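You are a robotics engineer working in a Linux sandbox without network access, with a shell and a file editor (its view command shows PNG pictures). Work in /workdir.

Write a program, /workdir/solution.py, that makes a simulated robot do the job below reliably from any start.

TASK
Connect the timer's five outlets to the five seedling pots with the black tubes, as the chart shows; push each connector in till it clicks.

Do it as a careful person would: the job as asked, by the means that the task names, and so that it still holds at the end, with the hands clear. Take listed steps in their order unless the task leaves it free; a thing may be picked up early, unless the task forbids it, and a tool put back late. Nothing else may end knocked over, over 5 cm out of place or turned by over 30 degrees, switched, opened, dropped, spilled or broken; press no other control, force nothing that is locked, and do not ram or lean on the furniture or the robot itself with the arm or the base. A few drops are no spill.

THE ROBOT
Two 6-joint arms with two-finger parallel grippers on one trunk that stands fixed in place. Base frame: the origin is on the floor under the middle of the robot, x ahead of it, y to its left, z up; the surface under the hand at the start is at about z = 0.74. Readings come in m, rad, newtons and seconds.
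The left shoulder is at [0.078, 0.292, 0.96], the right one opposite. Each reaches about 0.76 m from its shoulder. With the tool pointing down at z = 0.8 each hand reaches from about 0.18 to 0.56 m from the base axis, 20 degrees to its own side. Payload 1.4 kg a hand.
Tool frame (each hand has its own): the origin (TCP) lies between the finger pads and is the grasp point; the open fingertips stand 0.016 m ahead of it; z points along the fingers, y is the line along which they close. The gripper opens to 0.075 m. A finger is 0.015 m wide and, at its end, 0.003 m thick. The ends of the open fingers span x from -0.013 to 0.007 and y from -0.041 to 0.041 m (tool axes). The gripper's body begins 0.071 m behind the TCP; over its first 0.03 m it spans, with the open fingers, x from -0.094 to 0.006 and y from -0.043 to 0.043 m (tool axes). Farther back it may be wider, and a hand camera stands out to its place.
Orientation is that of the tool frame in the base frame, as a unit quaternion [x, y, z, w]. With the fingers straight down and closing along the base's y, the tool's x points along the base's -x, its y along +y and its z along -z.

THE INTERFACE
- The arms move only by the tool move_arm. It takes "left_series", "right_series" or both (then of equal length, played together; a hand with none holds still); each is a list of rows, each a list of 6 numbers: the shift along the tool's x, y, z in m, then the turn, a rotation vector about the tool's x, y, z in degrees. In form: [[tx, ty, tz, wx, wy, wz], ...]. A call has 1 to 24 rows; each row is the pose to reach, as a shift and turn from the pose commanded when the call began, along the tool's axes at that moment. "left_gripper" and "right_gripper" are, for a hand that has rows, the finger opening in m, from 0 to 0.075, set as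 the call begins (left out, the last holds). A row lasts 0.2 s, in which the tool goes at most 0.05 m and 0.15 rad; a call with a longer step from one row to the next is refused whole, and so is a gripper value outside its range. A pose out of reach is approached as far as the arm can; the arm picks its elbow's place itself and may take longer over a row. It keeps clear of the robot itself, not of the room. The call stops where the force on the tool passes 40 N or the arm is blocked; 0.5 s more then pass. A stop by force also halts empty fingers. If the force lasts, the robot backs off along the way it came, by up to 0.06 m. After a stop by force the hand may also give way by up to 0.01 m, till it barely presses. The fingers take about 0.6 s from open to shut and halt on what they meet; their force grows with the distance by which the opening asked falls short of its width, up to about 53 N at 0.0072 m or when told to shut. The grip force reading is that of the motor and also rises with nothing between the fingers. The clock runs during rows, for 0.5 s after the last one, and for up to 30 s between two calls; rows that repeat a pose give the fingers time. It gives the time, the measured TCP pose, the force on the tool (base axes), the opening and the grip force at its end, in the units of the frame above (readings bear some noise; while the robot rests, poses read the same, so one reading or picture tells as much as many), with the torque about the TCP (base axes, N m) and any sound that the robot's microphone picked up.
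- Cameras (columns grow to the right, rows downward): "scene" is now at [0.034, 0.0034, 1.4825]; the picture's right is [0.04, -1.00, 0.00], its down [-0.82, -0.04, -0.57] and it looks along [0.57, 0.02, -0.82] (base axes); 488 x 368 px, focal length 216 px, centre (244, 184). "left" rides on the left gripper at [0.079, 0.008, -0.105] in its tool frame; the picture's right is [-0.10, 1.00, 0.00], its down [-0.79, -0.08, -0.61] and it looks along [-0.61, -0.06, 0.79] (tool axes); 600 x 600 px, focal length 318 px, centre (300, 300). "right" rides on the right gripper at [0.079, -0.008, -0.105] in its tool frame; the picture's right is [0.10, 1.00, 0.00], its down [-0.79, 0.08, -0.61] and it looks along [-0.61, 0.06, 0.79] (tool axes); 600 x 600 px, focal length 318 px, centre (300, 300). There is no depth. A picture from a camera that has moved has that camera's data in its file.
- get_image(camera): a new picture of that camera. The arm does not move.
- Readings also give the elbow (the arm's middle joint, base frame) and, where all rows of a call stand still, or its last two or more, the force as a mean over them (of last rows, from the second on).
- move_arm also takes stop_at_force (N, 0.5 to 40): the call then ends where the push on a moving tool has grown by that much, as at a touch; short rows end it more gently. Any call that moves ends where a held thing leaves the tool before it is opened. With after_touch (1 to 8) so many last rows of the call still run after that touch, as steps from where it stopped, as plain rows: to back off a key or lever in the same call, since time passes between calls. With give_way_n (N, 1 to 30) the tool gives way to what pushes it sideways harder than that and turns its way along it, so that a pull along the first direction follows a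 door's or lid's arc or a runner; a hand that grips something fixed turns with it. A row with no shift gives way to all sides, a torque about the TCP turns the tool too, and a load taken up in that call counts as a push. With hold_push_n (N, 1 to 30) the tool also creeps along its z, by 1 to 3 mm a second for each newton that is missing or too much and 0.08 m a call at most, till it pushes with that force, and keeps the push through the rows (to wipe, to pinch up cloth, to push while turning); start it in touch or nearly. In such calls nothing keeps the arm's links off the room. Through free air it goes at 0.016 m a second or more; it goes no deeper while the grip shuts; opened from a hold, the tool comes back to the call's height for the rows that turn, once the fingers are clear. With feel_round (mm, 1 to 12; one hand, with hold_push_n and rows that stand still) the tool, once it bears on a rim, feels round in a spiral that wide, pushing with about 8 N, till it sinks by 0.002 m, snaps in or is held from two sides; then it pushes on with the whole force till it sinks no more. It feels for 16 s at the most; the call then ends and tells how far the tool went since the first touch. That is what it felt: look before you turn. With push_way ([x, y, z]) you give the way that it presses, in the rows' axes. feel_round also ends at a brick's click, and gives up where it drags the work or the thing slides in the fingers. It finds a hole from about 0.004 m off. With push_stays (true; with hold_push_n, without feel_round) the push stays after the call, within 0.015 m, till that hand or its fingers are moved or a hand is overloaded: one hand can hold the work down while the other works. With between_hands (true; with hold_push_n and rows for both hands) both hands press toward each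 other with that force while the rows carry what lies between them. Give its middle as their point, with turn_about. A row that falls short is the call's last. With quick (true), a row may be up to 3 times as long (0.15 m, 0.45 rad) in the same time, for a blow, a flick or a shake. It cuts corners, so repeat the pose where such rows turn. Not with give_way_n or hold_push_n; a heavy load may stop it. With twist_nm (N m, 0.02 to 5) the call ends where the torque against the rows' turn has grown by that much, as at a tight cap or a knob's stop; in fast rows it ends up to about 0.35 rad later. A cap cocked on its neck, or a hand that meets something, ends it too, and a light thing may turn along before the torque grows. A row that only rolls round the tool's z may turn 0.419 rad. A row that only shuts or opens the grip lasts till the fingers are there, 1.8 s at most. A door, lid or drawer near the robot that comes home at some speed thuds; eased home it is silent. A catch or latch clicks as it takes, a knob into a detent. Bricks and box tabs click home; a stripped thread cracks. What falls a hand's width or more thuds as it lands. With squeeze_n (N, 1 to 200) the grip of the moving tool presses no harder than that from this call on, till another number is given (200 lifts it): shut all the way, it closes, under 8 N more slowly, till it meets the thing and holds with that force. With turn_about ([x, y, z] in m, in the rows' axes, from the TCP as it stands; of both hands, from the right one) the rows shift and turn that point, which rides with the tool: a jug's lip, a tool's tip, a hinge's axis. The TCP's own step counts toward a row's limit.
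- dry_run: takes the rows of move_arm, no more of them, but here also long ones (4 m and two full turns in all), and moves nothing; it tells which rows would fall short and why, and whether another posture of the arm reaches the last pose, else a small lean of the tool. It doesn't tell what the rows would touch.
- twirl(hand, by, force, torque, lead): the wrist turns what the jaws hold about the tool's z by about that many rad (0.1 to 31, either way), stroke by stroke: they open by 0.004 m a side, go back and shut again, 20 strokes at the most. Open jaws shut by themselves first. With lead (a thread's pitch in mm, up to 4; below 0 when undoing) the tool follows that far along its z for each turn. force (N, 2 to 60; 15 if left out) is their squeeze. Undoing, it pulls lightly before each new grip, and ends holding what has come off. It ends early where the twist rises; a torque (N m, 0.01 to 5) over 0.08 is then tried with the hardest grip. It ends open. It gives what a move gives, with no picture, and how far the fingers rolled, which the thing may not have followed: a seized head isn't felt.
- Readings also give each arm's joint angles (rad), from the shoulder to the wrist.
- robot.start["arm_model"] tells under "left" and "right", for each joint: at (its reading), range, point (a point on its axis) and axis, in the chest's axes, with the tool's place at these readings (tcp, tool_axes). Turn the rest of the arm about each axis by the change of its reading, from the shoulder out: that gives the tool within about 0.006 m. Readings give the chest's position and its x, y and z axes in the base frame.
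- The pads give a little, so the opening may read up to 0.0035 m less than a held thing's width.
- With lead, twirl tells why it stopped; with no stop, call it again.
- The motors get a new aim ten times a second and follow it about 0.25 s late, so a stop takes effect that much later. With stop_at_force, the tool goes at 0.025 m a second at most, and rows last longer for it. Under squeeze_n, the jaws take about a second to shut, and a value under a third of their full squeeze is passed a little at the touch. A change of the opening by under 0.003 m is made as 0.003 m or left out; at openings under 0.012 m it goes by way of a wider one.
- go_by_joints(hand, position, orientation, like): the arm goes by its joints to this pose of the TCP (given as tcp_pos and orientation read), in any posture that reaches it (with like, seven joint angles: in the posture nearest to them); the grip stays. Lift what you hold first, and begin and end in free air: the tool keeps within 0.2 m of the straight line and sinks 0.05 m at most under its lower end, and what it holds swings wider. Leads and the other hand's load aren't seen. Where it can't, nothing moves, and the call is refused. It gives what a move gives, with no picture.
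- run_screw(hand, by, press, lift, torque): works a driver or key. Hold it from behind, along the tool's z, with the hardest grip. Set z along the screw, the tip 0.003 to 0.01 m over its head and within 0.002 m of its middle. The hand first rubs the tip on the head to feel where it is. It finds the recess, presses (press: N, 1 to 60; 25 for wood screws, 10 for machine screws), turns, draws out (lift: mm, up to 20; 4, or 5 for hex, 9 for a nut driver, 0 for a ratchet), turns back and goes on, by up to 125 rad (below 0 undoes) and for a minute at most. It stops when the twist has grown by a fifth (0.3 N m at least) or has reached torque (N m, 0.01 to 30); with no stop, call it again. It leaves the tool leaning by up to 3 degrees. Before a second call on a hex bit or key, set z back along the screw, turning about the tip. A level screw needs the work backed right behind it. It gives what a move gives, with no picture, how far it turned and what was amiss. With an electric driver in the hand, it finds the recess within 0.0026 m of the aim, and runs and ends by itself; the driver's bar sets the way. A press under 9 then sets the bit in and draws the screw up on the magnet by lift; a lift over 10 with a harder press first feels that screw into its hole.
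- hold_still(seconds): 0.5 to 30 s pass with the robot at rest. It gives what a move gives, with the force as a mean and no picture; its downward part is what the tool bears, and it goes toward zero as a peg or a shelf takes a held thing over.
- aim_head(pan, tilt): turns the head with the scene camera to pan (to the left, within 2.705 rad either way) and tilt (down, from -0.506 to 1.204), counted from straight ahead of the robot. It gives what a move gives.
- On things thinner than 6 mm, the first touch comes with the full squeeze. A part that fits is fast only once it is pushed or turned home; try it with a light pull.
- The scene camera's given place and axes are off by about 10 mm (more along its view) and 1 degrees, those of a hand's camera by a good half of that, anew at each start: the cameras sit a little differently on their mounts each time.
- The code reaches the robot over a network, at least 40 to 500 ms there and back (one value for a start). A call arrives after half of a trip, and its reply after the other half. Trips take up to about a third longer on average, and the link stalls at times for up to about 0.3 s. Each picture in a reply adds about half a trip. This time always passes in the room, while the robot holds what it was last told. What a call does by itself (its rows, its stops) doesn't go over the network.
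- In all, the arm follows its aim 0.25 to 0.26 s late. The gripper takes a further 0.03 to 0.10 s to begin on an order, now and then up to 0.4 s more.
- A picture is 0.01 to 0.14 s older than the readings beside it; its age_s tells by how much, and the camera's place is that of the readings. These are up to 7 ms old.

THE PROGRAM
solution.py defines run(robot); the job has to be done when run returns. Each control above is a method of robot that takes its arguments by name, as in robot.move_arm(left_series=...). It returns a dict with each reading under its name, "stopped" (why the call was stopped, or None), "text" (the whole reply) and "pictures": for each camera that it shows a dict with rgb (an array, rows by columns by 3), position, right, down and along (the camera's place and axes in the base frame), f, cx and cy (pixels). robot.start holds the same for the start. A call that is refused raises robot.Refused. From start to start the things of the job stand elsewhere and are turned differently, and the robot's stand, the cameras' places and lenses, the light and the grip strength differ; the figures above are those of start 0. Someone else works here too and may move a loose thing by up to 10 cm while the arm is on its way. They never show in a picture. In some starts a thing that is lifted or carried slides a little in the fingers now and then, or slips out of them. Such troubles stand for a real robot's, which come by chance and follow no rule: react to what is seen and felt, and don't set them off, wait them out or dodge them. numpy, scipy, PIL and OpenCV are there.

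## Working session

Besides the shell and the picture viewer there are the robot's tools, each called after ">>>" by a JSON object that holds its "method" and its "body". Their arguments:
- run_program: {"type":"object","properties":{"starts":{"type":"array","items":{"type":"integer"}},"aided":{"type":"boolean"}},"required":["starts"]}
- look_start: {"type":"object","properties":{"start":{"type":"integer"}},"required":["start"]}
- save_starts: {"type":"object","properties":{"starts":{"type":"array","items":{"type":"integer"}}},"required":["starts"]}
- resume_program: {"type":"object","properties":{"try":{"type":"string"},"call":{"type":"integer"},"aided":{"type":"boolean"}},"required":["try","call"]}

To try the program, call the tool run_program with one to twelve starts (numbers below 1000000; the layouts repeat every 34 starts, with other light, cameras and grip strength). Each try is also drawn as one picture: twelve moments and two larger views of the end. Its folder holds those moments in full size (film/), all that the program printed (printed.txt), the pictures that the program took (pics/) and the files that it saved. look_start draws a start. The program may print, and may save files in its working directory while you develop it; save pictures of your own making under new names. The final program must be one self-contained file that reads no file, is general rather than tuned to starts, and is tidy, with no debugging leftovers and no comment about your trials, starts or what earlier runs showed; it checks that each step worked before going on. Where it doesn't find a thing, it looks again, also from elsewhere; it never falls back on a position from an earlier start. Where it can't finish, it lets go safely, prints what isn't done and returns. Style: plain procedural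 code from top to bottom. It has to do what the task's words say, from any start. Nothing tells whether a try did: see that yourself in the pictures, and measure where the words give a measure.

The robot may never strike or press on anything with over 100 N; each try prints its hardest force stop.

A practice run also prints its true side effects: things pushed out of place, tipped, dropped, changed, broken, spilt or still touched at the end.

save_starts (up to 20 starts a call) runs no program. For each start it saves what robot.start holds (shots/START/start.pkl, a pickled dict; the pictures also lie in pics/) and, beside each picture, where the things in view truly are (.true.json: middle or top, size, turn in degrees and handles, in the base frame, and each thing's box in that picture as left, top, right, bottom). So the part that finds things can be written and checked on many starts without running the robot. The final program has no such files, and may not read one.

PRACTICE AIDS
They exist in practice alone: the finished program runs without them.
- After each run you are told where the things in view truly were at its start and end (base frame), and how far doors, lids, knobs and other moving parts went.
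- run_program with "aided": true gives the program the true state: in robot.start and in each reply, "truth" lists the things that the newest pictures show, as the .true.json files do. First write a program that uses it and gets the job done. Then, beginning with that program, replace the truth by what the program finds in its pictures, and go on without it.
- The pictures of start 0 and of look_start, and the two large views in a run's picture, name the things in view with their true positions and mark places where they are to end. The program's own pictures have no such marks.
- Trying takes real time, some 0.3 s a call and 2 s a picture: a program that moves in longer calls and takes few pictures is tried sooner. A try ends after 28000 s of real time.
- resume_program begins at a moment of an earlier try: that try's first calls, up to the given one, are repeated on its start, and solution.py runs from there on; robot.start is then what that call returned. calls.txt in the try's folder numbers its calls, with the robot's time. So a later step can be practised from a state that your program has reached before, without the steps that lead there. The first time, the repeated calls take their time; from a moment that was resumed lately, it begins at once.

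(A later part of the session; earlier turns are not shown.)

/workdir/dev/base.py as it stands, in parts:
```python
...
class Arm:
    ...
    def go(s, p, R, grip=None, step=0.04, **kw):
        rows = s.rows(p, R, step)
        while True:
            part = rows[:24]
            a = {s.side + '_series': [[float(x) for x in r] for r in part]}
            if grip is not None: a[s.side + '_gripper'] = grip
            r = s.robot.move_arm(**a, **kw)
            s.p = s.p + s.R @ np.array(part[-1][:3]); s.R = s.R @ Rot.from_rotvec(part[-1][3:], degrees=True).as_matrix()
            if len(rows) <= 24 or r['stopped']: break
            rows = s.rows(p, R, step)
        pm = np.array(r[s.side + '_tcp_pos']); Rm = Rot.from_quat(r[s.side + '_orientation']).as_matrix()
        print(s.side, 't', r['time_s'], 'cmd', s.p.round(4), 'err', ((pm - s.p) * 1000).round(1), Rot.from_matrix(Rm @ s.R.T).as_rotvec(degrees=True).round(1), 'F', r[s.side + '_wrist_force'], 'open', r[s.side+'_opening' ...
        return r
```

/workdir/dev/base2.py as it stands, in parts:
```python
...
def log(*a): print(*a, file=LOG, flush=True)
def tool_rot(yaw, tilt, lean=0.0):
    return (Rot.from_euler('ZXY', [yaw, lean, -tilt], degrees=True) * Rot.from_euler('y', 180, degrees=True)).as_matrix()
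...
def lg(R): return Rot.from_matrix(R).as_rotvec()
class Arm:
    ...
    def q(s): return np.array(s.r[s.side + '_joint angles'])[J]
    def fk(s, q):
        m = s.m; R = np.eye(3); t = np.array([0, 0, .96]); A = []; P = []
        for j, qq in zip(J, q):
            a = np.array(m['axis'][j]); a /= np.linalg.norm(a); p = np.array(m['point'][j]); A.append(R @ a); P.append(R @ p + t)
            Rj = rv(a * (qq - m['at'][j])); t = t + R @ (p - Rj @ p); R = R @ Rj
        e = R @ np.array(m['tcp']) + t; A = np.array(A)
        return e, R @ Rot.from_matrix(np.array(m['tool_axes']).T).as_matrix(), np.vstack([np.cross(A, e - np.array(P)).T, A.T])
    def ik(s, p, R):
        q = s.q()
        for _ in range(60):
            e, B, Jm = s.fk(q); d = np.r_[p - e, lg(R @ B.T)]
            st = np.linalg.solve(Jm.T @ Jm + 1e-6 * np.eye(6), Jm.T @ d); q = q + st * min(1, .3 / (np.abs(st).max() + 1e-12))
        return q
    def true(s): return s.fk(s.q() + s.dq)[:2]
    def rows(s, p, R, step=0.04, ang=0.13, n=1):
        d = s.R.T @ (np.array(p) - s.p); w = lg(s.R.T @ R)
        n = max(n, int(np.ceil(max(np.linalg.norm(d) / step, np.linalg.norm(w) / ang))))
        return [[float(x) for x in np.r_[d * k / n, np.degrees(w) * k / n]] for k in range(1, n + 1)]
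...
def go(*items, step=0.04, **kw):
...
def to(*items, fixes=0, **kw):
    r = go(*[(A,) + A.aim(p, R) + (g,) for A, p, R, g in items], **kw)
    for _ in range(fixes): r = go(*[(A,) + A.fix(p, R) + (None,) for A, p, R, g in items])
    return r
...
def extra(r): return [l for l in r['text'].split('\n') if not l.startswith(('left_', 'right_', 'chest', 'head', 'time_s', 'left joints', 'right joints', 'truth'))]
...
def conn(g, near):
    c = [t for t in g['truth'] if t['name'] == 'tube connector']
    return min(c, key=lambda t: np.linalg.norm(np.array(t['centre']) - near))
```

```bash
cd /workdir; grep "^Q" runs/010_start0/log.txt | sed 's/\.//g;s/  */ /g' | awk '{print}' | cut -c3-120 | head -0; python3 - <<'E'
import re
for l in open('/workdir/runs/010_start0/log.txt'):
    if l[0]=='Q':
        g=re.findall(r'\[(.*?)\]',l)
        if len(g)==3: print(l.split()[1],g[0].split()[0][:-1],'|',' '.join('%3d'%float(x) for x in g[1].split()),'|',' '.join(g[2].split()))
        else: print(l)
E
```

```text
stair 3 |  -6  23 -11  -8  -6  -4 | 3.9 -0. -5.2
stair 6 |  -7  20  -8 -11  -7  -3 | 3.7 0. -5.
stair 9 |  -5  17 -11   5  -1   6 | 1.4 -1.3 -4.7
stair 12 |  -6  14  -8   2  -4   5 | 1.6 -1.5 -4.
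stair 15 |  -9  11  -5  -1  -7   2 | 2.1 -2.4 -3.5
stair 18 |  -7  10  -5  -2  -2   1 | 2.4 -1.9 -2.2
stair 21 |  -8   7  -2  -5  -5  -1 | 2.8 -2.2 -1.8
stair 24 |  -7   6  -4  -3  -4   0 | 2.7 -1.1 -0.5
stair 27 |  -9   3  -3  -6  -7  -1 | 3.1 -1.4 -0.3
stair 30 |  -8   2   0  -9  -8  -3 | 2.9 -1.1 -0.2
stair 33 | -10   0   1 -12 -11  -4 | 2.8 -1.1 -0.1
stair 36 |  -4   1   3 -11  -2  -3 | 2.1 -0.9 -0.5
stair 39 |  -7   0   6 -14  -5  -5 | 2.3 -1.3 -0.2
stair 42 |  -8   2  -4   0  -8   4 | 2.2 -1.2 0.1
stair 45 |  -9  -1  -1  -3  -9   3 | 2.5 -1.5 0.8
stair 42 |  -8   3  -4  -1  -6   6 | 1.8 -1. -0.6
stair 39 |  -7   6  -7   3  -5   7 | 2. -0.9 -1.1
stair 36 |  -4   9 -10   6  -2  10 | 1.9 -0.4 -1.5
stair 33 |  -3  12 -13   4   3  12 | 2.4 0.6 -1.5
stair 30 |  -1  15 -16   7   6  15 | 2.4 0.6 -1.8
stair 27 |   2  18 -19  10   9  18 | 2. 1.4 -2.2
stair 24 |   3  21 -22  13  12  21 | 2.4 1.4 -2.5
stair 21 |  -1  24 -25  16  15  20 | 2.9 -0. -3.1
stair 18 |   0  26 -15   5  18  18 | 2.5 -1. -5.9
stair 15 |   2  29 -18   8  21  19 | 2.7 -1.2 -6.5
stair 12 |   1  32 -20  11  22  21 | 2.4 -1.1 -6.9
stair 9 |   1  30 -16   9  16  13 | 1.5 -1.6 -7.7
stair 6 |   0  31 -19  12  19  13 | 1.8 -1.6 -7.3
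stair 3 |   3  34 -22  15  22  16 | 1.4 -0.7 -7.9
stair 0 |   4  35 -21  18  23  17 | 0.5 -1. -8.5
stair -3 |   2  29  -7   2  19  18 | 0.2 -2. -9.1
stair -6 |   2  31 -12   5  21  19 | 0.5 -2. -9.5
stair -9 |   5  32 -15   8  24  21 | 0.7 -1.3 -8.5
stair -12 |   4  31 -16  11  25  22 | 1. -1.4 -8.1
stair -15 |   7  36 -19  14  28  25 | 0.7 -0.7 -8.6
stair -18 |   5  30 -15   8  22  17 | 1.2 -0.9 -7.6
Q rest [  3.  30. -15.   8.  20.  17.]

back -50 |   4  29  -8   2  19  18 | 0.7 -1.2 -8.2
ramp2 0 |  -4  -3   8 -15   1   3 | 2. -1.2 0.5
back 50 |  -7   2   3  -8  -6   0 | 2.2 -1.4 -0.5
ramp2 0 |  -3  33 -13   6  13  13 | 1.1 -3.2 -9.8
back -50 |   0  29 -19  12  19  18 | 2. -1.5 -6.7
ramp5 0 |  -4   4   0  -5  -5  -1 | 2.1 -0.7 -0.4
back 50 |  -4   4  -4  -4  -7   3 | 2.3 0.8 0.3
ramp5 0 |  10  39 -20  16  27  26 | -0.3 -0.1 -10.
back -50 |   4  33 -19  12  17  16 | 1.1 0. -7.5
ramp10 0 |  -4   2   1 -10  -3  -2 | 2.3 -0.7 -0.2
back 50 |  -4   8 -10   3  -2   5 | 2.8 0.3 -0.1
ramp10 0 |   4  33 -20  13  23  15 | 1.2 -1.1 -7.7
back -50 |   4  29 -21  19  21  20 | 1.2 -0.8 -6.3
ramp2 0 |  -3  -3  -2  -1   1   1 | 2.4 -0.6 2.7
back 50 |  -2   2  -3  -2   1   5 | 1.3 -0.3 -0.2
ramp2 0 |  -1  35 -23  13  13  13 | 2.6 -1.1 -7.8
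back -50 |   2  29 -17  12  24  21 | 1.6 -1.8 -7.4
ramp5 0 |  -3   5  -9   0  -3   3 | 2.8 0.6 0.7
back 50 |  -4  -1  -1  -1  -2   3 | 1.5 -0.8 1.
ramp5 0 |   6  35 -20  14  23  20 | 0.6 -0.7 -8.6
back -50 |   5  29 -28  24  23  25 | 1.6 0.1 -5.
ramp10 0 |  -4   5  -7   0  -1   1 | 2.4 0.1 0.1
back 50 |  -2   1  -4   1   1   3 | 1.7 -0.1 1.2
ramp10 0 |   4  32 -18  14  22  24 | 0.7 -0.5 -7.7
back -50 |   2  22 -14  10  19  14 | 1.5 -2.1 -5.1
dith1 0 |   1  16  -9   2   9  10 | 1.5 -0.6 -3.4
back 50 |  -6   2  -3  -6  -6   0 | 2.9 0.1 0.4
dith1 0 |  -4  23  -9   4   6   8 | 1.2 -2.6 -7.1
back -50 |   5  29 -21  16  21  18 | 1.3 0.2 -6.5
dith2 0 |   3  18  -9   2  11  15 | 0.7 0.7 -4.1
back 50 |  -4   1  -3  -8  -2   3 | 2.5 0.5 1.2
dith2 0 |  -1  21 -18  13   9  10 | 1.7 -0.4 -4.1
back -50 |   5  33 -22  16  21  20 | 1.4 0.5 -6.8
dith1 0 |  -1  14 -13   6   9  12 | 2.6 -0.4 -1.5
back 50 |  -6   1   4 -11  -4   3 | 1.4 -0.7 -0.8
dith1 0 |   1  23  -6   4   8  13 | -0.6 -1.1 -7.2
back -50 |   2  27 -15   9  14  18 | 1.1 -0.1 -7.
dith2 0 |  -1  18  -9   6  13   8 | 1.3 -1.5 -4.3
back 50 |  -7  -5   4  -4  -2   5 | 2. -2.2 1.4
dith2 0 |  -1  16 -14  13   8  12 | 1. -0.9 -2.8
```

```bash
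cd /workdir; grep -n "blocked" runs/008_start0/log.txt | cut -c1-700 | head -3; cat dev/base2.py > solution.py; cat >> solution.py <<'E'
K = np.array([80, 80, 80, 10, 10, 10.])
def run(robot):
    r = robot.hold_still(seconds=0.5); robot.start.update(r)
    R = Arm(robot, 'right', [-0.96, 0.95, -0.56, 1.6, -1.16, 0.36])
    R0 = tool_rot(0, 33); S = np.array([0.504, -0.0764, 0.8071]); off = R0 @ [-0.0011, 0.0011, 0.0097]
    def tip():
        e, B = R.true(); e = e + (np.array(R.r['right_tcp_pos']) - R.fk(R.q())[0])
        return e + B @ R0.T @ (off + [0.023, 0, 0]) - S
    def place():
        t = np.array([-4, 0, 5]) / 1000
        for k in range(4):
            d = t - tip(); go((R, R.p + d * 0.9, R.R, None))
    def rep(tag, r):
        log('T', tag, (tip() * 1000).round(1), r['right_wrist_force'], 'tilt err', np.degrees(lg(R.true()[1] @ R0.T)).round(1), 'lag', ((R.ik(R.p, R.R) - R.q()) * 1000).round(0), (np.linalg.norm(R.p - r['right_tcp_pos'])).round(3), extra(r))
    def ff(F):
        qc = R.ik(p0 + [0.006 + F * 0.0004, 0, 0], B0) + Jm[:3].T @ [F, 0, 0] / K
        return R.fk(qc)[:2]
    place(); Jm = R.fk(R.q())[2]; p0, B0 = R.p, R.R
    for F in (4, 12, 16, 17, 18, 19, 20, 21, 22):
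        r = go((R,) + ff(F) + (None,), step=0.02); rep(F, r)
        if r['stopped']: break
    go((R, p0 - [0.012, 0, 0], B0, None), step=0.02); place(); p0, B0 = R.p, R.R
    for F in (4, 15): r = go((R,) + ff(F) + (None,), step=0.02); rep(F, r)
    for F in (20, 24):
        p, B = ff(F); rows = R.rows(p, B, n=8)
        r = robot.move_arm(right_series=rows, hold_push_n=F, push_way=[float(x) for x in R.R.T @ [1, 0, 0]]); R.r = r; R.p, R.R = p, B; rep('hold%d' % F, r)
    g = robot.get_image(camera='right'); c = conn(g, S); log('T   truth', c['centre'], c['yaw'], c['tilt'])
    r = go((R, p0 - [0.03, 0, 0], B0, None), step=0.02); rep('back', r)
E
```

```text
21:right 50.1 true [ 0.4859 -0.078   0.8145] F [0.1, 1.6, -1.2] open 0.012 52.7 stopped in row 4 (right hand): the arm was blocked; the commanded pose is now the measured one {'stops so far': 1}
22:F 20 [0.492, -0.075, 0.808] -90.0 90 dq [-4.7118  3.2148 -6.5181  5.7792 -5.8478  8.4876] lag [ -52.5565  -32.457   -67.9767 -387.2426  152.5223   -9.5127] ['stops so far: 1', 'stopped in row 4 (right hand): the arm was blocked; the commanded pose is now the measured one']
23:right 55.4 true [ 0.4861 -0.0783  0.8151] F [0.8, 1.3, -5.3] open 0.012 52.7 stopped in row 18 (right hand): the arm was blocked; the commanded pose is now the measured one {'stops so far': 2}
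```

>>> {"method": "resume_program", "body": {"try": "runs/007_start0", "call": 31, "aided": true}}

```text
start 0: the program ran to its end; ended at 58 s after 21 calls; force stops 0; side effects: drip tube1 b is still touched; drip tube1 b does not stay where it was left; picture: runs/011_start0/film.png
truly, at the start (base frame, m): drip tube middle [0.294, 0.009, 0.743]; tube connector middle [0.294, 0.263, 0.746], turned 0.0 degrees; tube connector middle [0.295, -0.245, 0.746], turned -180.0 degrees; drip tube middle [0.336, 0.051, 0.743]; tube connector middle [0.34, 0.305, 0.746], turned -1.0 degrees; tube connector middle [0.332, -0.203, 0.746], turned 179.0 degrees; drip tube middle [0.381, 0.158, 0.744]; tube connector middle [0.384, 0.411, 0.746], turned 2.0 degrees; tube connector middle [0.379, -0.095, 0.746], turned -177.0 degrees; drip tube middle [0.391, 0.062, 0.743]; tube connector middle [0.355, 0.313, 0.746], turned 10.0 degrees; tube connector middle [0.408, -0.191, 0.746], turned -177.0 degrees; drip tube middle [0.462, 0.083, 0.743]; tube connector middle [0.445, 0.336, 0.746], turned 4.0 degrees; tube connector middle [0.48, -0.171, 0.746], turned -176.0 degrees
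truly, at the end (base frame, m): drip tube middle [0.44, 0.041, 0.782]; tube connector middle [0.304, 0.231, 0.746], turned 16.0 degrees; tube connector middle [0.599, -0.096, 0.868], turned -99.0 degrees; drip tube middle [0.339, 0.051, 0.743]; tube connector middle [0.34, 0.305, 0.746], turned 2.0 degrees; tube connector middle [0.332, -0.203, 0.746], turned 179.0 degrees; drip tube middle [0.381, 0.158, 0.744]; tube connector middle [0.384, 0.411, 0.746], turned 2.0 degrees; tube connector middle [0.379, -0.095, 0.746], turned -177.0 degrees; drip tube middle [0.39, 0.062, 0.743]; tube connector middle [0.355, 0.313, 0.746], turned 10.0 degrees; tube connector middle [0.408, -0.191, 0.746], turned -177.0 degrees; drip tube middle [0.462, 0.083, 0.743]; tube connector middle [0.445, 0.336, 0.746], turned 4.0 degrees; chart middle [0.728, 0.158, 0.873], turned -96.0 degrees; brown sampler box lid flap middle [0.445, 0.613, 0.741], turned to 0.0 degrees (shut 90.0, open 0.0)
truly, parts that move: brown sampler box lid flap turns from 90 (shut) to 0 (open) degrees: 0 at the start, 0 to 0 on the way, 0 at the end; brown sampler box right lid wing turns from 90 (shut) to 0 (open) degrees: 0 at the start, 0 to 0 on the way, 0 at the end
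```

```bash
cd /workdir; grep "^T" runs/011_start0/log.txt | cut -c1-520
```

```text
T 4 [ 2.5 -1.9  5.7] [-5.4, -0.7, -0.8] tilt err [-0.2 -0.6 -1. ] lag [-12.  -2.  -9. -72.  17. -14.] 0.024 []
T 12 [ 4.9 -3.7  6.4] [-16.1, -2.6, 1.3] tilt err [-0.5 -0.7 -1. ] lag [ -36.   -9.  -42. -226.   72.  -14.] 0.081 []
T 16 [ 6.2 -4.3  7. ] [-20.0, -2.5, 3.3] tilt err [-0.9 -0.6 -0.9] lag [ -49.  -15.  -56. -306.   98.  -11.] 0.11 []
T 17 [ 6.6 -4.4  7.1] [-18.0, 1.3, 3.4] tilt err [-1.  -0.4 -0.8] lag [ -51.  -17.  -58. -329.  106.   -8.] 0.117 []
T 18 [-10.1  -7.4  -1.3] [-0.7, 0.4, 0.8] tilt err [-1.5  3.8  0.1] lag [-1.  1. -0.  1. -1.  0.] 0.0 ['stops so far: 1', 'stopped in row 1 (right hand): the arm was blocked; the commanded pose is now the measured one']
T 4 [ 2.9 -0.3 12.7] [-5.1, -0.4, -0.9] tilt err [-0.4 -3.4 -0.9] lag [-20.  -2. -34.  -4. -13.  -4.] 0.019 ['stops so far: 1']
T 15 [84.8 -0.1 84.9] [-0.1, -0.9, -0.9] tilt err [  6.4 -21.4  -6.5] lag [ -1.   3. -26.  54.  -0.   2.] 0.002 ['stops so far: 1']
T hold20 [160.6  -7.7 141.8] [-3.2, -1.6, 0.0] tilt err [  8.8 -30.6 -10. ] lag [  43. -117.  234.  -33.   15.   30.] 0.058 ['stops so far: 1']
T hold24 [224.5 -14.9 176.9] [-7.3, -3.3, -1.4] tilt err [ 10.7 -36.6 -12.3] lag [  81. -305.  588. -179.   51.   45.] 0.104 ['stops so far: 1']
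T   truth [0.408, -0.191, 0.746] -177.0 90
T back [114.5 -18.5  64.6] [9.7, -1.8, 1.6] tilt err [  2.  -13.8  -5.5] lag [ 165. -241.  491.   25.  -32.  113.] 0.166 ['stops so far: 1']
```

```bash
cd /workdir; cat dev/base2.py > solution.py; cat >> solution.py <<'E'
K = np.array([80, 80, 80, 10, 10, 10.])
def run(robot):
    r = robot.hold_still(seconds=0.5); robot.start.update(r)
    R = Arm(robot, 'right', [-0.96, 0.95, -0.56, 1.6, -1.16, 0.36])
    R0 = tool_rot(0, 33); S = np.array([0.504, -0.0764, 0.8071]); off = R0 @ [-0.0011, 0.0011, 0.0097]
    def tip():
        e, B = R.true(); e = e + (np.array(R.r['right_tcp_pos']) - R.fk(R.q())[0])
        return e + B @ R0.T @ (off + [0.023, 0, 0]) - S
    Bc = R.R.copy()
    def place():
        t = np.array([-4, 5, 0]) / 1000
        for k in range(5):
            d = t - tip(); go((R, R.p + d * 0.8, Bc, None))
    def rep(tag, r):
        log('T', tag, (tip() * 1000).round(1), r['right_wrist_force'], 'tilt err', np.degrees(lg(R.true()[1] @ R0.T)).round(1), 'lag', ((R.ik(R.p, R.R) - R.q()) * 1000).round(0), (np.linalg.norm(R.p - r['right_tcp_pos'])).round(3), extra(r))
        return not r['stopped'] and np.abs(tip()[1:]).max() < 0.008
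    def ff(F, Fz=0):
        qc = R.ik(p0 + [0.006 + F * 0.0004, 0, 0], B0) + Jm[:3].T @ [F, 0, Fz] / K
        return R.fk(qc)[:2]
    place(); Jm = R.fk(R.q())[2]; p0, B0 = R.p, R.R
    ok = True
    for F, Fz in ((4, 0), (12, -2), (17, -4), (19, -5), (21, -6), (23, -7), (25, -8)):
        r = go((R,) + ff(F, Fz) + (None,), step=0.02)
        if not rep((F, Fz), r): break
    go((R, p0 - [0.012, 0, 0], B0, None), step=0.02); place(); p0, B0 = R.p, R.R
    for F in (4, 15):
        r = go((R,) + ff(F) + (None,), step=0.02); ok = rep(F, r)
        if not ok: break
    for F in (19, 23, 27):
        if not ok: break
        p, B = ff(F); rows = R.rows(p, B, n=8)
        r = robot.move_arm(right_series=rows, hold_push_n=F, push_way=[float(x) for x in R.R.T @ [1, 0, 0]]); R.r = r; R.p, R.R = p, B; ok = rep('hold%d' % F, r)
    g = robot.get_image(camera='right'); c = conn(g, S); log('T   truth', c['centre'], c['yaw'], c['tilt'])
    r = go((R, p0 - [0.06, 0, 0], B0, None), step=0.02); rep('back', r)
E
```

```text
(no output)
```

>>> {"method": "resume_program", "body": {"try": "runs/007_start0", "call": 31, "aided": true}}

```text
start 0: the program ran to its end; ended at 65 s after 26 calls; force stops 0; side effects: drip tube1 b is still touched; drip tube1 is still touched; picture: runs/012_start0/film.png
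truly, at the start (base frame, m): drip tube middle [0.294, 0.009, 0.743]; tube connector middle [0.294, 0.263, 0.746], turned 0.0 degrees; tube connector middle [0.295, -0.245, 0.746], turned -180.0 degrees; drip tube middle [0.336, 0.051, 0.743]; tube connector middle [0.34, 0.305, 0.746], turned -1.0 degrees; tube connector middle [0.332, -0.203, 0.746], turned 179.0 degrees; drip tube middle [0.381, 0.158, 0.744]; tube connector middle [0.384, 0.411, 0.746], turned 2.0 degrees; tube connector middle [0.379, -0.095, 0.746], turned -177.0 degrees; drip tube middle [0.391, 0.062, 0.743]; tube connector middle [0.355, 0.313, 0.746], turned 10.0 degrees; tube connector middle [0.408, -0.191, 0.746], turned -177.0 degrees; drip tube middle [0.462, 0.083, 0.743]; tube connector middle [0.445, 0.336, 0.746], turned 4.0 degrees; tube connector middle [0.48, -0.171, 0.746], turned -176.0 degrees
truly, at the end (base frame, m): drip tube middle [0.205, 0.028, 0.791]; tube connector middle [0.291, 0.248, 0.746], turned -28.0 degrees; tube connector middle [0.245, -0.135, 0.84], turned -65.0 degrees; drip tube middle [0.336, 0.051, 0.743]; tube connector middle [0.34, 0.305, 0.746], turned -1.0 degrees; tube connector middle [0.332, -0.203, 0.746], turned 179.0 degrees; drip tube middle [0.381, 0.158, 0.744]; tube connector middle [0.384, 0.411, 0.746], turned 2.0 degrees; tube connector middle [0.379, -0.095, 0.746], turned -177.0 degrees; drip tube middle [0.391, 0.062, 0.743]; tube connector middle [0.355, 0.313, 0.746], turned 10.0 degrees; tube connector middle [0.408, -0.191, 0.746], turned -177.0 degrees; drip tube middle [0.462, 0.083, 0.743]; tube connector middle [0.445, 0.336, 0.746], turned 4.0 degrees; brown sampler box lid flap middle [0.445, 0.613, 0.741], turned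 to 0.0 degrees (shut 90.0, open 0.0); brown sampler box right lid wing middle [0.349, 0.711, 0.741], turned to 0.0 degrees (shut 90.0, open 0.0)
truly, parts that move: brown sampler box lid flap turns from 90 (shut) to 0 (open) degrees: 0 at the start, 0 to 0 on the way, 0 at the end; brown sampler box right lid wing turns from 90 (shut) to 0 (open) degrees: 0 at the start, 0 to 0 on the way, 0 at the end
```

```bash
cd /workdir; grep "^T" runs/012_start0/log.txt | cut -c1-520
```

```text
T (4, 0) [2.6 2.7 1.5] [-9.1, -2.7, 2.6] tilt err [-0.5 -0.3 -0.7] lag [-10.   2. -19. -70.  18.  -6.] 0.026 []
T (12, -2) [4.9 1.4 1.9] [-12.6, 1.2, 3.2] tilt err [-1.  -0.2 -0.9] lag [ -35.    4.  -39. -213.   67.   -8.] 0.072 []
T (17, -4) [6.  0.6 1.9] [-18.3, -0.8, 4.7] tilt err [-1.4  0.2 -1.1] lag [ -48.    4.  -44. -303.   97.  -10.] 0.097 []
T (19, -5) [6.4 0.3 1.7] [-22.1, -0.7, 5.8] tilt err [-1.5  0.1 -0.9] lag [ -55.    9.  -49. -331.  109.   -7.] 0.106 []
T (21, -6) [ 6.9 -0.3  0.6] [-21.2, 0.4, 6.6] tilt err [-1.6  0.4 -1.1] lag [ -61.    7.  -48. -366.  121.  -10.] 0.115 []
T (23, -7) [ 7.3 -0.6 -2.1] [-24.4, 0.7, 7.9] tilt err [-1.8  0.6 -1. ] lag [ -68.    5.  -55. -390.  132.   -9.] 0.126 []
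T (25, -8) [ 7.8 -1.  -1.8] [-26.9, -0.8, 7.5] tilt err [-1.8  0.5 -1. ] lag [ -73.   10.  -61. -418.  145.   -8.] 0.134 []
T 4 [2.8 1.7 1.3] [-8.7, -2.8, 1.0] tilt err [-0.7 -0.2 -1. ] lag [-13.  -2. -11. -80.  14. -14.] 0.026 []
T 15 [ 6.  -0.2  3.1] [-19.5, -1.4, 1.1] tilt err [-1.  -0.3 -1. ] lag [ -44.   -9.  -60. -287.   94.  -10.] 0.105 []
T hold19 [ 7.4 -1.1  3.3] [-24.3, -3.2, 2.7] tilt err [-1.4  1.2 -0.8] lag [ -51.  -26.  -40. -411.  136.   -7.] 0.133 []
T hold23 [ 8.9 -2.   3.3] [-30.1, -2.5, 4.8] tilt err [-1.9  2.3 -0.6] lag [ -60.  -44.  -27. -522.  171.   -2.] 0.161 []
T hold27 [-13.1  -8.   -5. ] [-1.7, -1.0, 0.7] tilt err [-3.5  8.2  0.4] lag [ -73.  -50.  -34. -706.  235.    0.] 0.209 ['stops so far: 1', 'stopped in row 5 (right hand): the arm was blocked; the commanded pose is now the measured one']
T   truth [0.482, -0.077, 0.81] -88.0 87
T back [-244.1  -53.2   20.1] [1.9, 1.5, -0.6] tilt err [-13.   38.5  12.2] lag [ -55.  126.   -4. -753.  270.  117.] 0.179 ['stops so far: 1']
```

```bash
cd /workdir; python3 - <<'E'
import pickle,numpy as np,cv2
o=pickle.load(open('runs/005_start34/out.pkl','rb'))
print(len(o),o[0][0])
ims=[cv2.resize(o[0][1]['rgb'][100:280,120:360],(600,450),interpolation=cv2.INTER_CUBIC)]
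ims[0]=np.vstack([ims[0],np.zeros((150,600,3),np.uint8)])
for i in (1,8,14,27,40): ims.append(o[i][1]['rgb'][::-1,::-1])
cv2.imwrite('tmp/a.png',np.vstack([np.hstack(ims[:3]),np.hstack(ims[3:])])[...,::-1])
E
```

```text
47 scene
```

View /workdir/tmp/a.png

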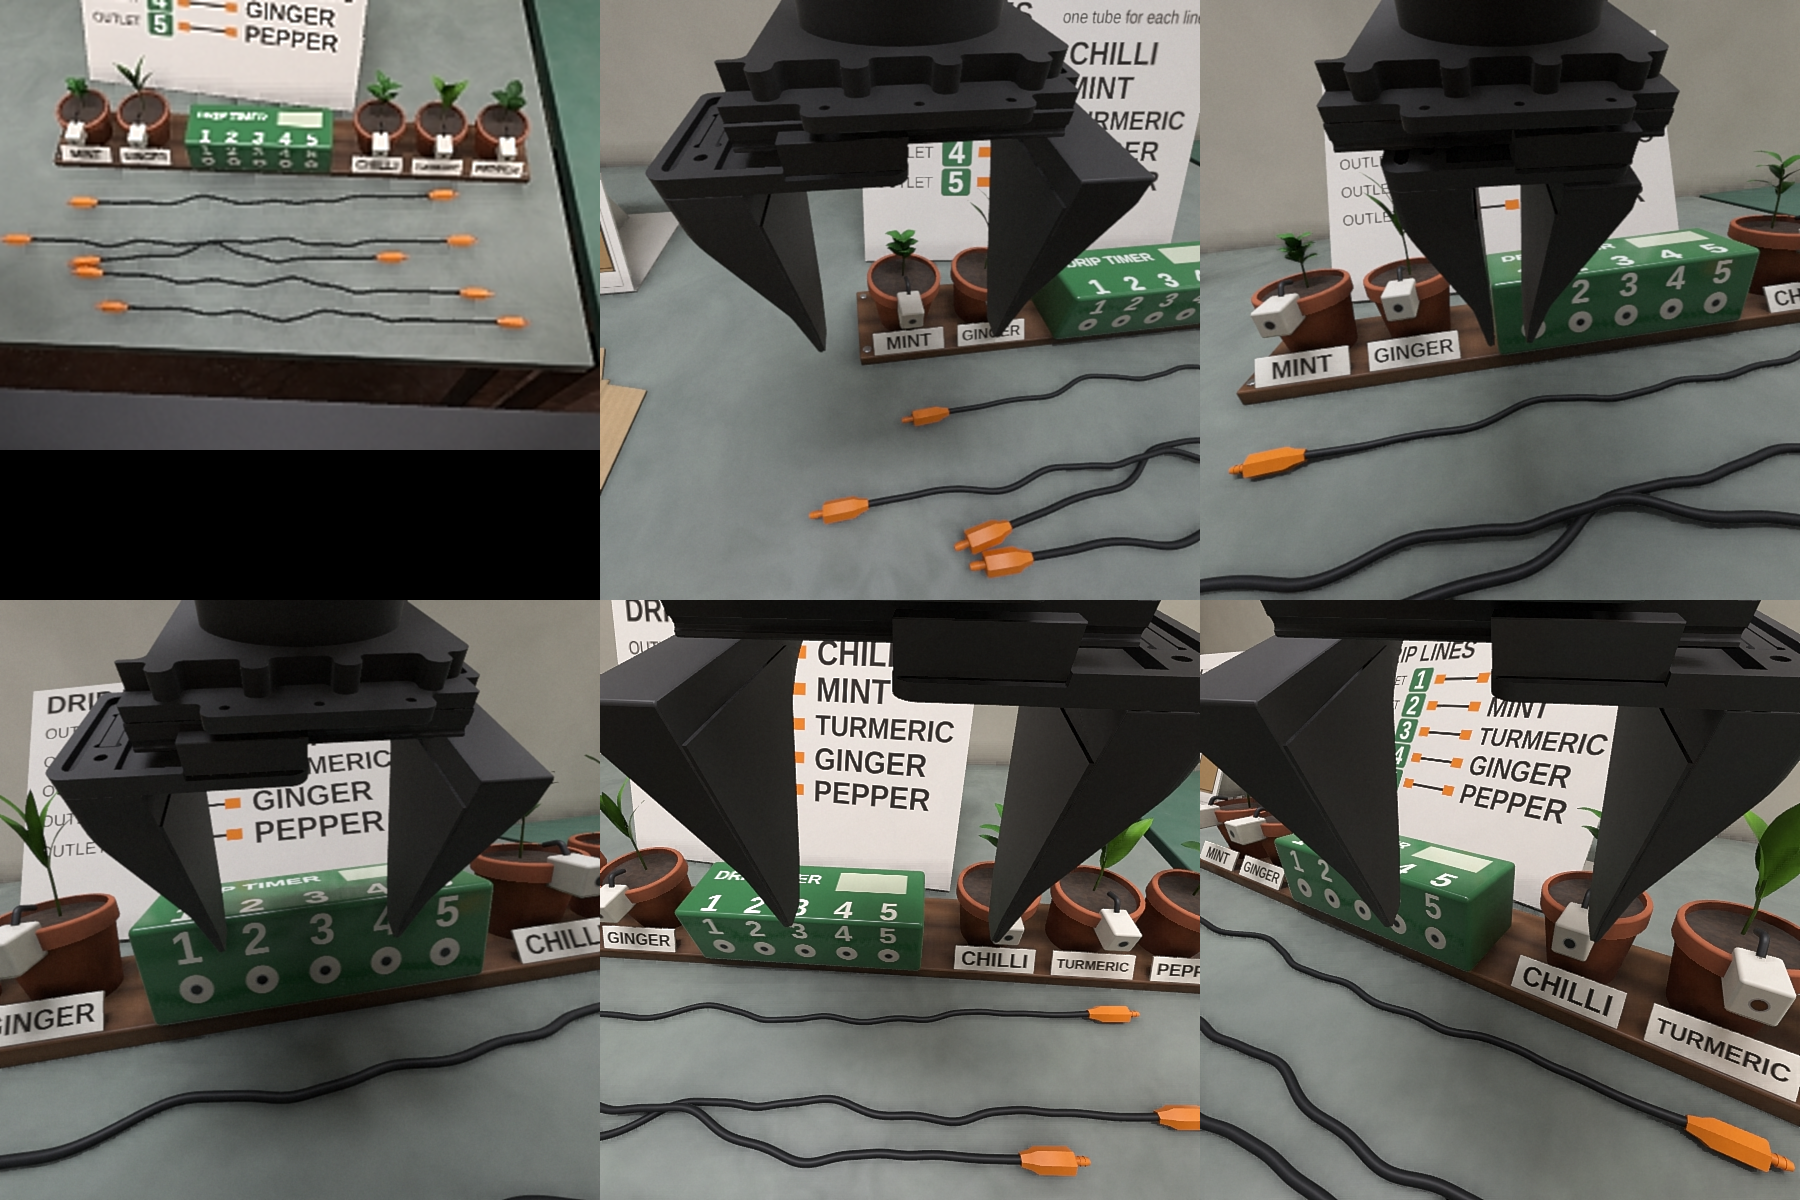

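```bash
cd /workdir; cat > tmp/t1.py <<'E'
import pickle,numpy as np,cv2,json
np.set_printoptions(precision=3,suppress=True,linewidth=200)
def ortho(p,z,x0,x1,y0,y1,s):
    X,Y=np.meshgrid(np.arange(x1,x0,-s),np.arange(y1,y0,-s),indexing='ij'); P=np.stack([X,Y,0*X+z],-1)-p['position']
    d=P@p['along']; u=P@p['right']/d*p['f']+p['cx']-.5; v=P@p['down']/d*p['f']+p['cy']-.5
    return cv2.remap(p['rgb'],u.astype(np.float32),v.astype(np.float32),cv2.INTER_LINEAR),X,Y
tiles=[]
for s in range(34):
    p=pickle.load(open(f'shots/{s}/start.pkl','rb'))['pictures']['scene']
    im,X,Y=ortho(p,0.80,0.2,0.85,-0.55,0.55,0.004); f=im.astype(np.float32)
    g=(f[...,1]-np.maximum(f[...,0],f[...,2]))/(f.sum(2)+30)
    m=np.clip((g-0.04)/0.05,0,1)
    sc=cv2.blur(m,(50,16))*2.2-cv2.blur(m,(70,30))*2.0
    i,j=np.unravel_index(sc.argmax(),sc.shape)
    n,lab=cv2.connectedComponents(cv2.morphologyEx((m>.5).astype(np.uint8),cv2.MORPH_CLOSE,np.ones((3,3))))
    l=np.bincount(lab[i-6:i+6,j-20:j+20].ravel())[1:].argmax()+1
    r=cv2.minAreaRect(np.c_[Y[lab==l],X[lab==l]].astype(np.float32))
    print(s,round(sc.max(),2),X[i,j].round(3),Y[i,j].round(3),np.round(r[1],3),round((r[2]+45)%90-45,1))
    cv2.rectangle(im,(j-25,i-8),(j+25,i+8),(255,0,0),1); cv2.putText(im,str(s),(2,14),0,.5,(255,255,0)); tiles.append(im)
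tiles+=[tiles[0]*0]*2
cv2.imwrite('tmp/a.png',np.vstack([np.hstack(tiles[k:k+6]) for k in range(0,36,6)])[...,::-1])
E
python3 tmp/t1.py
```

```text
0 0.84 0.526 0.082 [0.112 0.2  ] 0.0
1 0.53 0.518 0.014 [0.112 0.108] 0.0
2 0.82 0.462 -0.054 [0.104 0.196] 0.0
3 0.85 0.562 0.098 [0.112 0.196] 0.0
4 0.88 0.534 -0.018 [0.104 0.2  ] 0.0
5 0.85 0.534 -0.066 [0.2   0.112] 0.0
6 0.85 0.482 0.09 [0.204 0.104] 0.0
7 0.86 0.498 -0.006 [0.104 0.196] 0.0
8 0.86 0.53 -0.01 [0.108 0.204] 0.0
9 0.85 0.462 -0.01 [0.1   0.196] 0.0
10 0.79 0.442 -0.05 [0.092 0.188] 0.0
11 0.84 0.518 -0.066 [0.108 0.204] 0.0
12 0.77 0.542 0.142 [0.115 0.189] -1.5
13 0.87 0.45 0.034 [0.104 0.2  ] 0.0
14 0.86 0.45 0.086 [0.188 0.1  ] 0.0
15 0.9 0.458 -0.002 [0.108 0.204] 0.0
16 0.77 0.602 0.082 [0.188 0.112] 0.0
17 0.83 0.51 -0.006 [0.106 0.201] -1.2
18 0.87 0.578 0.138 [0.116 0.204] 0.0
19 0.66 0.494 -0.018 [0.112 0.16 ] 0.0
20 0.7 0.482 0.03 [0.108 0.136] 0.0
21 0.85 0.462 -0.058 [0.104 0.2  ] 0.0
22 0.84 0.522 -0.082 [0.108 0.2  ] 0.0
23 0.88 0.538 -0.002 [0.192 0.112] 0.0
24 0.84 0.454 0.134 [0.204 0.107] 2.0
25 0.57 0.494 0.038 [0.112 0.116] 0.0
26 0.91 0.502 0.046 [0.198 0.111] 1.3
27 0.73 0.562 0.102 [0.112 0.156] 0.0
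28 0.75 0.582 0.086 [0.112 0.204] 0.0
29 0.88 0.542 0.13 [0.116 0.208] 0.0
30 0.79 0.526 0.126 [0.108 0.208] 0.0
31 0.85 0.462 -0.022 [0.204 0.104] 0.0
32 0.73 0.502 -0.006 [0.104 0.168] 0.0
33 0.89 0.574 0.134 [0.116 0.204] 0.0
```

View /workdir/tmp/a.png

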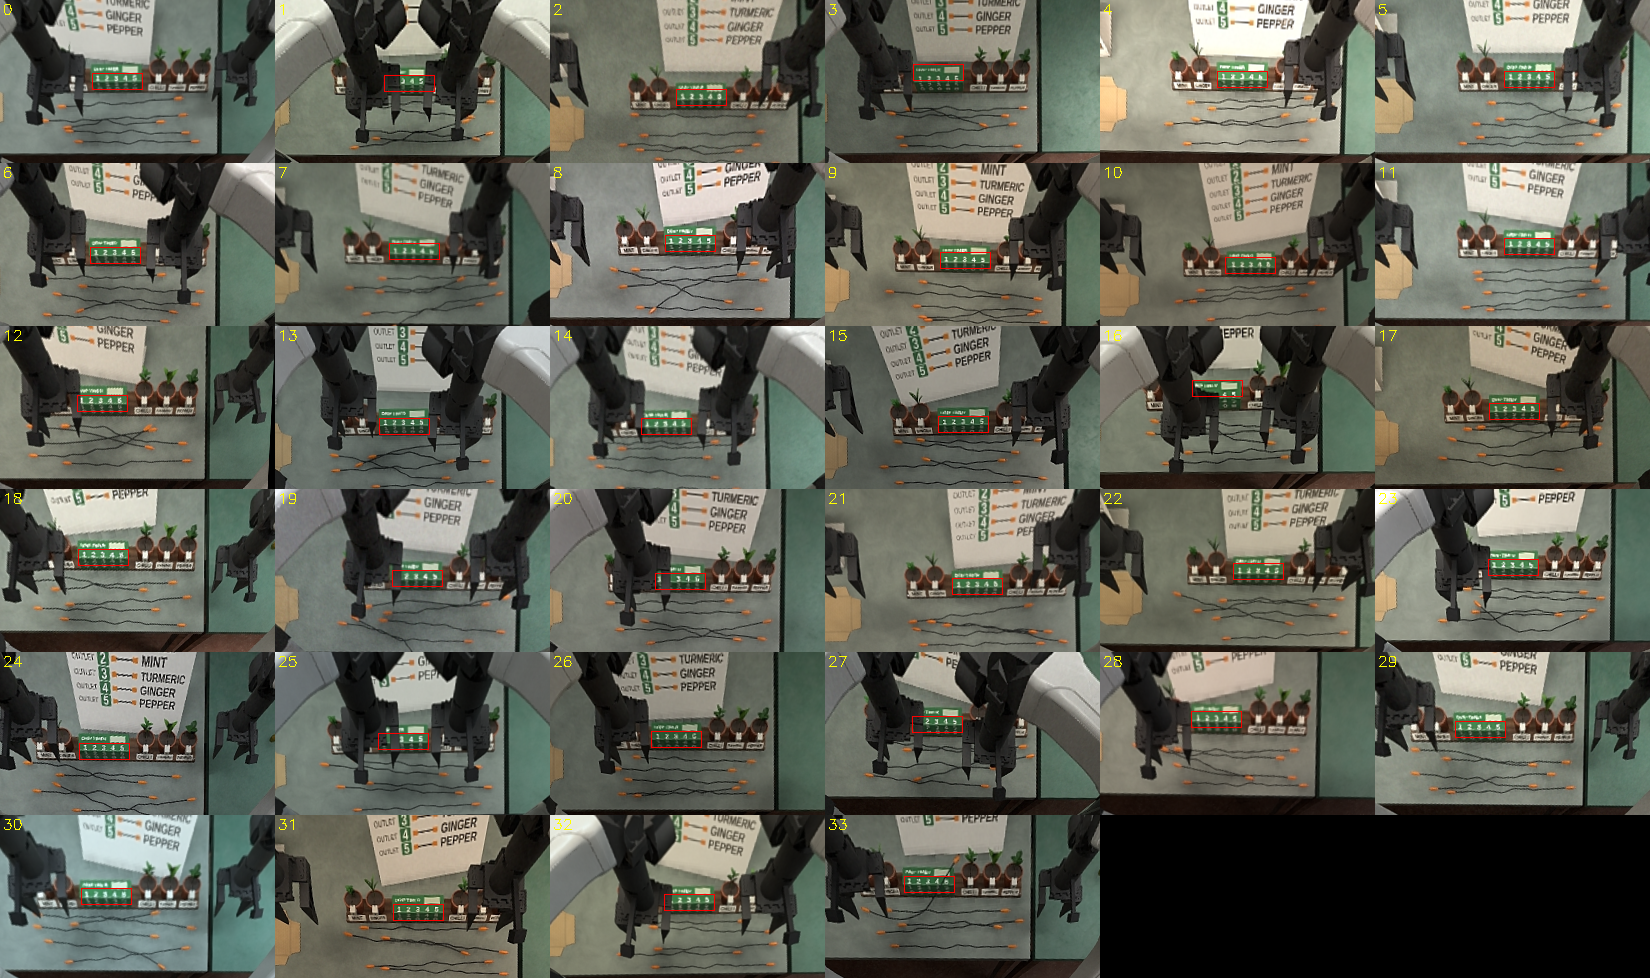

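```bash
cd /workdir; cat > tmp/t2.py <<'E'
import pickle,numpy as np,cv2,json,glob
from scipy.spatial.transform import Rotation as Rot
np.set_printoptions(precision=3,suppress=True,linewidth=200)
M=pickle.load(open('shots/0/start.pkl','rb'))['arm_model']; J=[0,1,3,4,5,6]
rv=lambda v:cv2.Rodrigues(np.asarray(v,float))[0]
lg=lambda R:cv2.Rodrigues(R)[0].ravel()
def tool_rot(yaw, tilt, lean=0.0): return (Rot.from_euler('ZXY', [yaw, lean, -tilt], degrees=True) * Rot.from_euler('y', 180, degrees=True)).as_matrix()
A={s:dict(ax=np.array(m['axis'])[J]/np.linalg.norm(np.array(m['axis'])[J],axis=1)[:,None],pt=np.array(m['point'])[J],at=np.array(m['at'])[J],rg=np.array(m['range'])[J],tcp=np.array(m['tcp']),R=Rot.from_matrix(np.array(m['tool_axes']).T).as_matrix()) for s,m in M.items()}
def fk(s,q):
    a=A[s];R=np.eye(3);t=np.array([0,0,.96]);X=[];P=[]
    for ax,p,d in zip(a['ax'],a['pt'],q-a['at']):
        X.append(R@ax);P.append(R@p+t);Rj=rv(ax*d);t=t+R@(p-Rj@p);R=R@Rj
    e=R@a['tcp']+t;X=np.array(X);P=np.array(P)
    return e,R@a['R'],np.vstack([np.cross(X,e-P).T,X.T]),P
def ik(s,p,R):
    sy=0.3 if s=='left' else -0.3; w=p-0.17*R[:,2]
    q=np.array([-np.arctan2(w[1]-sy,w[0]-0.06),.6,1.7,.5,1.57,0])
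    for _ in range(30):
        e,B,Jm,P=fk(s,q);d=np.r_[p-e,lg(R@B.T)]
        if np.abs(d).max()<1e-4:break
        st=np.linalg.solve(Jm.T@Jm+1e-5*np.eye(6),Jm.T@d);q=q+st*min(1,.5/np.abs(st).max())
    rg=A[s]['rg'];m=np.minimum(q-rg[:,0],rg[:,1]-q)
    return (m.min() if np.abs(d).max()<1e-3 else -9),q,P
BX=[.526,.518,.462,.562,.534,.534,.482,.498,.53,.462,.442,.518,.542,.45,.45,.458,.58,.51,.578,.494,.482,.462,.522,.538,.454,.494,.502,.55,.582,.542,.526,.462,.502,.574]
BY=[.082,.014,-.054,.098,-.018,-.066,.09,-.006,-.01,-.01,-.05,-.066,.142,.034,.086,-.002,.082,-.006,.138,-.018,.03,-.058,-.082,-.002,.134,.038,.046,.102,.086,.13,.126,-.022,-.006,.134]
if __name__=='__main__':
  for n in range(34):
    T=json.load(open(glob.glob(f'shots/{n}/pics/*scene.true.json')[0]))['things']
    bx,by=BX[n]-.022,BY[n]; o=''
    for y,z in [(.2521,.807),(.1663,.807)]+[(.0362*k,.775) for k in (2,1,0,-1,-2)]+[(-.1661,.807),(-.2516,.807),(-.3371,.807)]:
        o+=''.join(s[0].upper() if ik(s,np.array([bx-.012,by+y,z+.008]),tool_rot(0,33))[0]>.08 and ik(s,np.array([bx-.012,by+y,z+.008]),tool_rot(0,33))[1][2]>.9 else '' for s in A)+' '
    print(n,round(bx,2),by,o,end=' | ')
    for t in T:
        if t['name']!='tube connector':continue
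        c=np.array(t['centre']);yaw=(t['yaw']+90+180)%360-180;r=''
        for s in A:
            for mm in (0,10,20,30,40,50):
                m,q,P=ik(s,np.r_[c[:2],.756],tool_rot(yaw-np.sign(yaw)*mm,33))
                if m>.1 and q[2]>.9: r+=s[0].upper()+str(mm//10);break
        print(f'{round((c[0]-bx)*100)}:{r or "--"}',end=' ')
    print()
E
python3 tmp/t2.py
```

```text
0 0.5 0.082 L L L L L LR LR R R R  | -21:L1 -21:L0R1 -16:L0 -17:L0R2 -12:L0 -12:L0R2 -15:L0 -10:R1 -6:L0 -2:R1 
1 0.5 0.014 L L LR LR LR LR LR R R R  | -18:L2R0 -16:R0 -22:L2R2 -10:R0 -15:L1R2 -18:R1 -3:L1 -2:R0 -3:L0 -8:R1 
2 0.44 -0.054 L LR LR LR LR LR LR R R R  | -20:L4R0 -22:R0 -14:L1 -16:L0R1 -16:L2R0 -14:R0 -10:L2R0 -8:R0 -1:L0 -1:R0 
3 0.54 0.098 L L L L L L LR R R R  | -27:L1R1 -27:L0R1 -10:L0 -18:L0R4 -23:L1 -17:R0 -12:L0 -14:R1 -10:L1 -10:R0 
4 0.51 -0.018 L L LR LR LR LR R R R R  | -24:L2R0 -21:R0 -15:L0 -11:R0 -13:L0R0 -13:R0 -8:L2R0 -6:R0 -6:L1 -3:R0 
5 0.51 -0.066 L L LR LR LR R R R R R  | -23:L2R0 -23:R0 -20:L3R0 -19:R0 -13:L3R0 -7:R0 -15:L2R0 -13:R0 -6:L2R0 -16:R0 
6 0.46 0.09 L L L L LR LR LR LR R R  | -21:L0 -24:L0R5 -12:L0 -20:L0R4 -20:L3R1 -17:L2R1 -9:L0 -11:R0 -6:L0 -4:L0R2 
7 0.48 -0.006 L L LR LR LR LR LR R R R  | -25:R0 -9:R0 -19:L3R0 -14:R0 -9:L2R0 -5:R0 -8:L0 -3:R0 -3:L2R0 -1:R0 
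8 0.51 -0.01 L L LR LR LR LR R R R R  | -22:L2R0 -23:R0 -6:L0 -20:L0R3 -24:R1 -11:R0 -14:L1 -8:R0 -6:L1 -4:R0 
9 0.44 -0.01 L L LR LR LR LR LR R R R  | -20:L4R0 -20:R0 -18:L3R0 -15:R0 -14:L2R0 -16:R0 -7:L0 -9:L0R2 -3:L1R0 -10:R0 
10 0.42 -0.05 L LR LR LR LR LR LR R R R  | -20:L5R0 -19:R0 -8:L1 -2:R0 -16:L4R0 -11:R0 -8:L2R0 -5:R0 -3:L2R0 1:R0 
11 0.5 -0.066 L L LR LR LR R R R R R  | -21:L4R0 -20:R0 -21:L3R0 -15:R0 -14:L3R0 -12:R0 -8:L2R0 -9:R0 -5:L2R3 -3:R0 
12 0.52 0.142 L L L L L L L LR R R  | -21:L0 -20:L0R2 -18:L0 -7:L0R0 -6:L0 -15:L0R5 -13:L0 -7:L0R2 -6:L0 -13:L2R1 
13 0.43 0.034 L L LR LR LR LR LR R R R  | -20:L4R0 -18:R0 -6:L0 -16:L0R3 -13:L0 -9:L0R1 -7:L3R0 -9:R0 -10:L3 -1:R0 
14 0.43 0.086 L L L LR LR LR LR LR R R  | -19:L0 -21:L0R3 -10:L0 -15:L0R4 0:L0 0:L0R2 -6:L0 -7:L0R3 -2:L0 -1:R1 
15 0.44 -0.002 L L LR LR LR LR LR R R R  | -18:L1R1 -19:L0R2 -11:L0 -9:L0R2 -8:L1R0 -17:R0 -1:L0 -6:R1 0:L1 -1:R0 
16 0.56 0.082 L L L L L L LR R R R  | -23:L0 -20:L0R1 -18:L1 -17:R0 -5:L0 -14:L0R2 -10:L0 -9:L3R1 -5:L0 -7:R0 
17 0.49 -0.006 L L LR LR LR LR LR R R R  | -13:L0 -19:L0R3 -12:L2R0 -8:R0 0:L2 -1:R0 -5:L0 1:R1 -1:L0 -2:R0 
18 0.56 0.138 L L L L L L L R R R  | -21:L0 -23:L0R2 -17:L0 -17:L0R3 -15:L0 -11:R0 -5:L0 -8:L0R4 -8:L0 -5:R1 
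19 0.47 -0.018 L L LR LR LR LR LR R R R  | -13:L0 -23:L0R2 -16:L0 -33:L0 -14:L2R0 -19:R0 -11:L3R0 -4:R0 -9:L3R3 -7:R0 
20 0.46 0.03 L L LR LR LR LR LR R R R  | -22:L4R0 -13:R0 -16:L0 -20:L0R3 -12:L1R0 -20:R1 -5:L0 -4:L2R1 -8:L0 -9:R1 
21 0.44 -0.058 L LR LR LR LR LR R R R R  | -19:L3R0 -19:R0 -12:L0R0 -14:R0 -10:L0R5 -18:R3 -9:L2R0 -14:R0 -9:L2R2 -2:R0 
22 0.5 -0.082 L L LR LR LR R R R R R  | -23:L5R0 -20:R0 -4:L0 -16:L0R3 -14:L4R0 -12:R0 -11:L2R2 -8:R0 -6:L3R0 -5:R0 
23 0.52 -0.002 L L L LR LR LR R R R R  | -19:L0 -16:L1R2 -12:L0R0 -17:R0 -15:L2R0 -14:R0 -9:L2R0 -9:R0 -5:L1 -6:R0 
24 0.43 0.134 L L L L L LR LR LR LR R  | -19:L1R0 -14:L0R1 -11:L0 -13:L0R4 -8:L3 -22:L5R0 1:L0 -7:L0R4 -4:L0 -4:L0R2 
25 0.47 0.038 L L L LR LR LR LR R R R  | -25:L3R0 -24:L0R1 -15:L0 -19:L0R3 -14:L2R0 -16:R0 -6:L0 -11:L0R3 -5:L0 -8:R0 
26 0.48 0.046 L L L LR LR LR LR R R R  | -18:L2R0 -16:R0 -17:L0 -14:L0R0 -10:L0 -12:R1 -6:L0 -6:R1 -1:L0 -2:R0 
27 0.53 0.102 L L L L L L LR R R R  | -14:L0 -19:L0R3 -16:L3R1 -5:R0 -11:L0 -11:L1R2 1:L0 -4:R1 -3:L0 -1:R0 
28 0.56 0.086 L L L L L L LR R R R  | -22:L1R1 -22:R0 -6:L0 -19:L0R5 -14:L0 -19:R0 -7:L0 -10:R1 -7:L0 -7:R0 
29 0.52 0.13 L L L L L L LR LR R R  | -23:L1 -20:L0R1 -15:L0 -20:L0R3 -21:L0 -15:L0R2 -5:L0 -11:L0R3 -9:L0 -10:R1 
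30 0.5 0.126 L L L L L L LR LR R R  | -23:L0 -16:L0R1 -14:L0 -24:L0 -2:L0 -2:L0R2 -8:L0 -12:L0R3 -6:L0 -8:R1 
31 0.44 -0.022 L L LR LR LR LR LR R R R  | -18:L3R0 -20:R0 -17:L3R0 -15:R0 -3:L0 -12:L1R3 -5:L2R0 -11:R0 -1:L1 -1:R0 
32 0.48 -0.006 L L LR LR LR LR LR R R R  | -21:L3R0 -20:R0 -15:L0 -15:L0R1 -13:L3R0 -11:R0 -1:L0 -1:R0 -3:L1R2 -6:R0 
33 0.55 0.134 L L L L L L L R R R  | -21:L0 -21:L0R1 -5:L0 11:-- -12:L0 -10:R0 -15:L0 -12:L1R2 -5:L0 -5:R1 
```

```bash
cd /workdir; cat dev/base2.py > solution.py; cat >> solution.py <<'E'
def run(robot):
    L = Arm(robot, 'left', [-0.68,2.29,-2.41,3.9,-0.69,-2.41]); R = Arm(robot, 'right', [-0.96, 0.95, -0.56, 1.6, -1.16, 0.36])
    out = []
    def snap(name):
        g = robot.get_image(camera='left'); out.append((name, g['pictures']['left'], {k: v for k, v in R.r.items() if k != 'pictures'}, L.true(), R.true()))
        pickle.dump(out, open('out.pkl', 'wb'))
    to((L, [0.36, 0.10, 1.10], tool_rot(-90, 70), 0.075), (R, [0.36, -0.12, 0.98], tool_rot(0, 0), 0.03), fixes=2); snap('side')
    to((L, [0.36, 0.10, 1.10], tool_rot(-90, 70), 0.075), (R, [0.36, -0.12, 0.98], tool_rot(0, 0), 0.0), fixes=0); snap('side')
    to((L, [0.36, 0.10, 1.10], tool_rot(-90, 70), 0.075), (R, [0.36, -0.10, 0.98], tool_rot(90, 0), 0.03), fixes=2); snap('front')
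E
```

```text
(no output)
```

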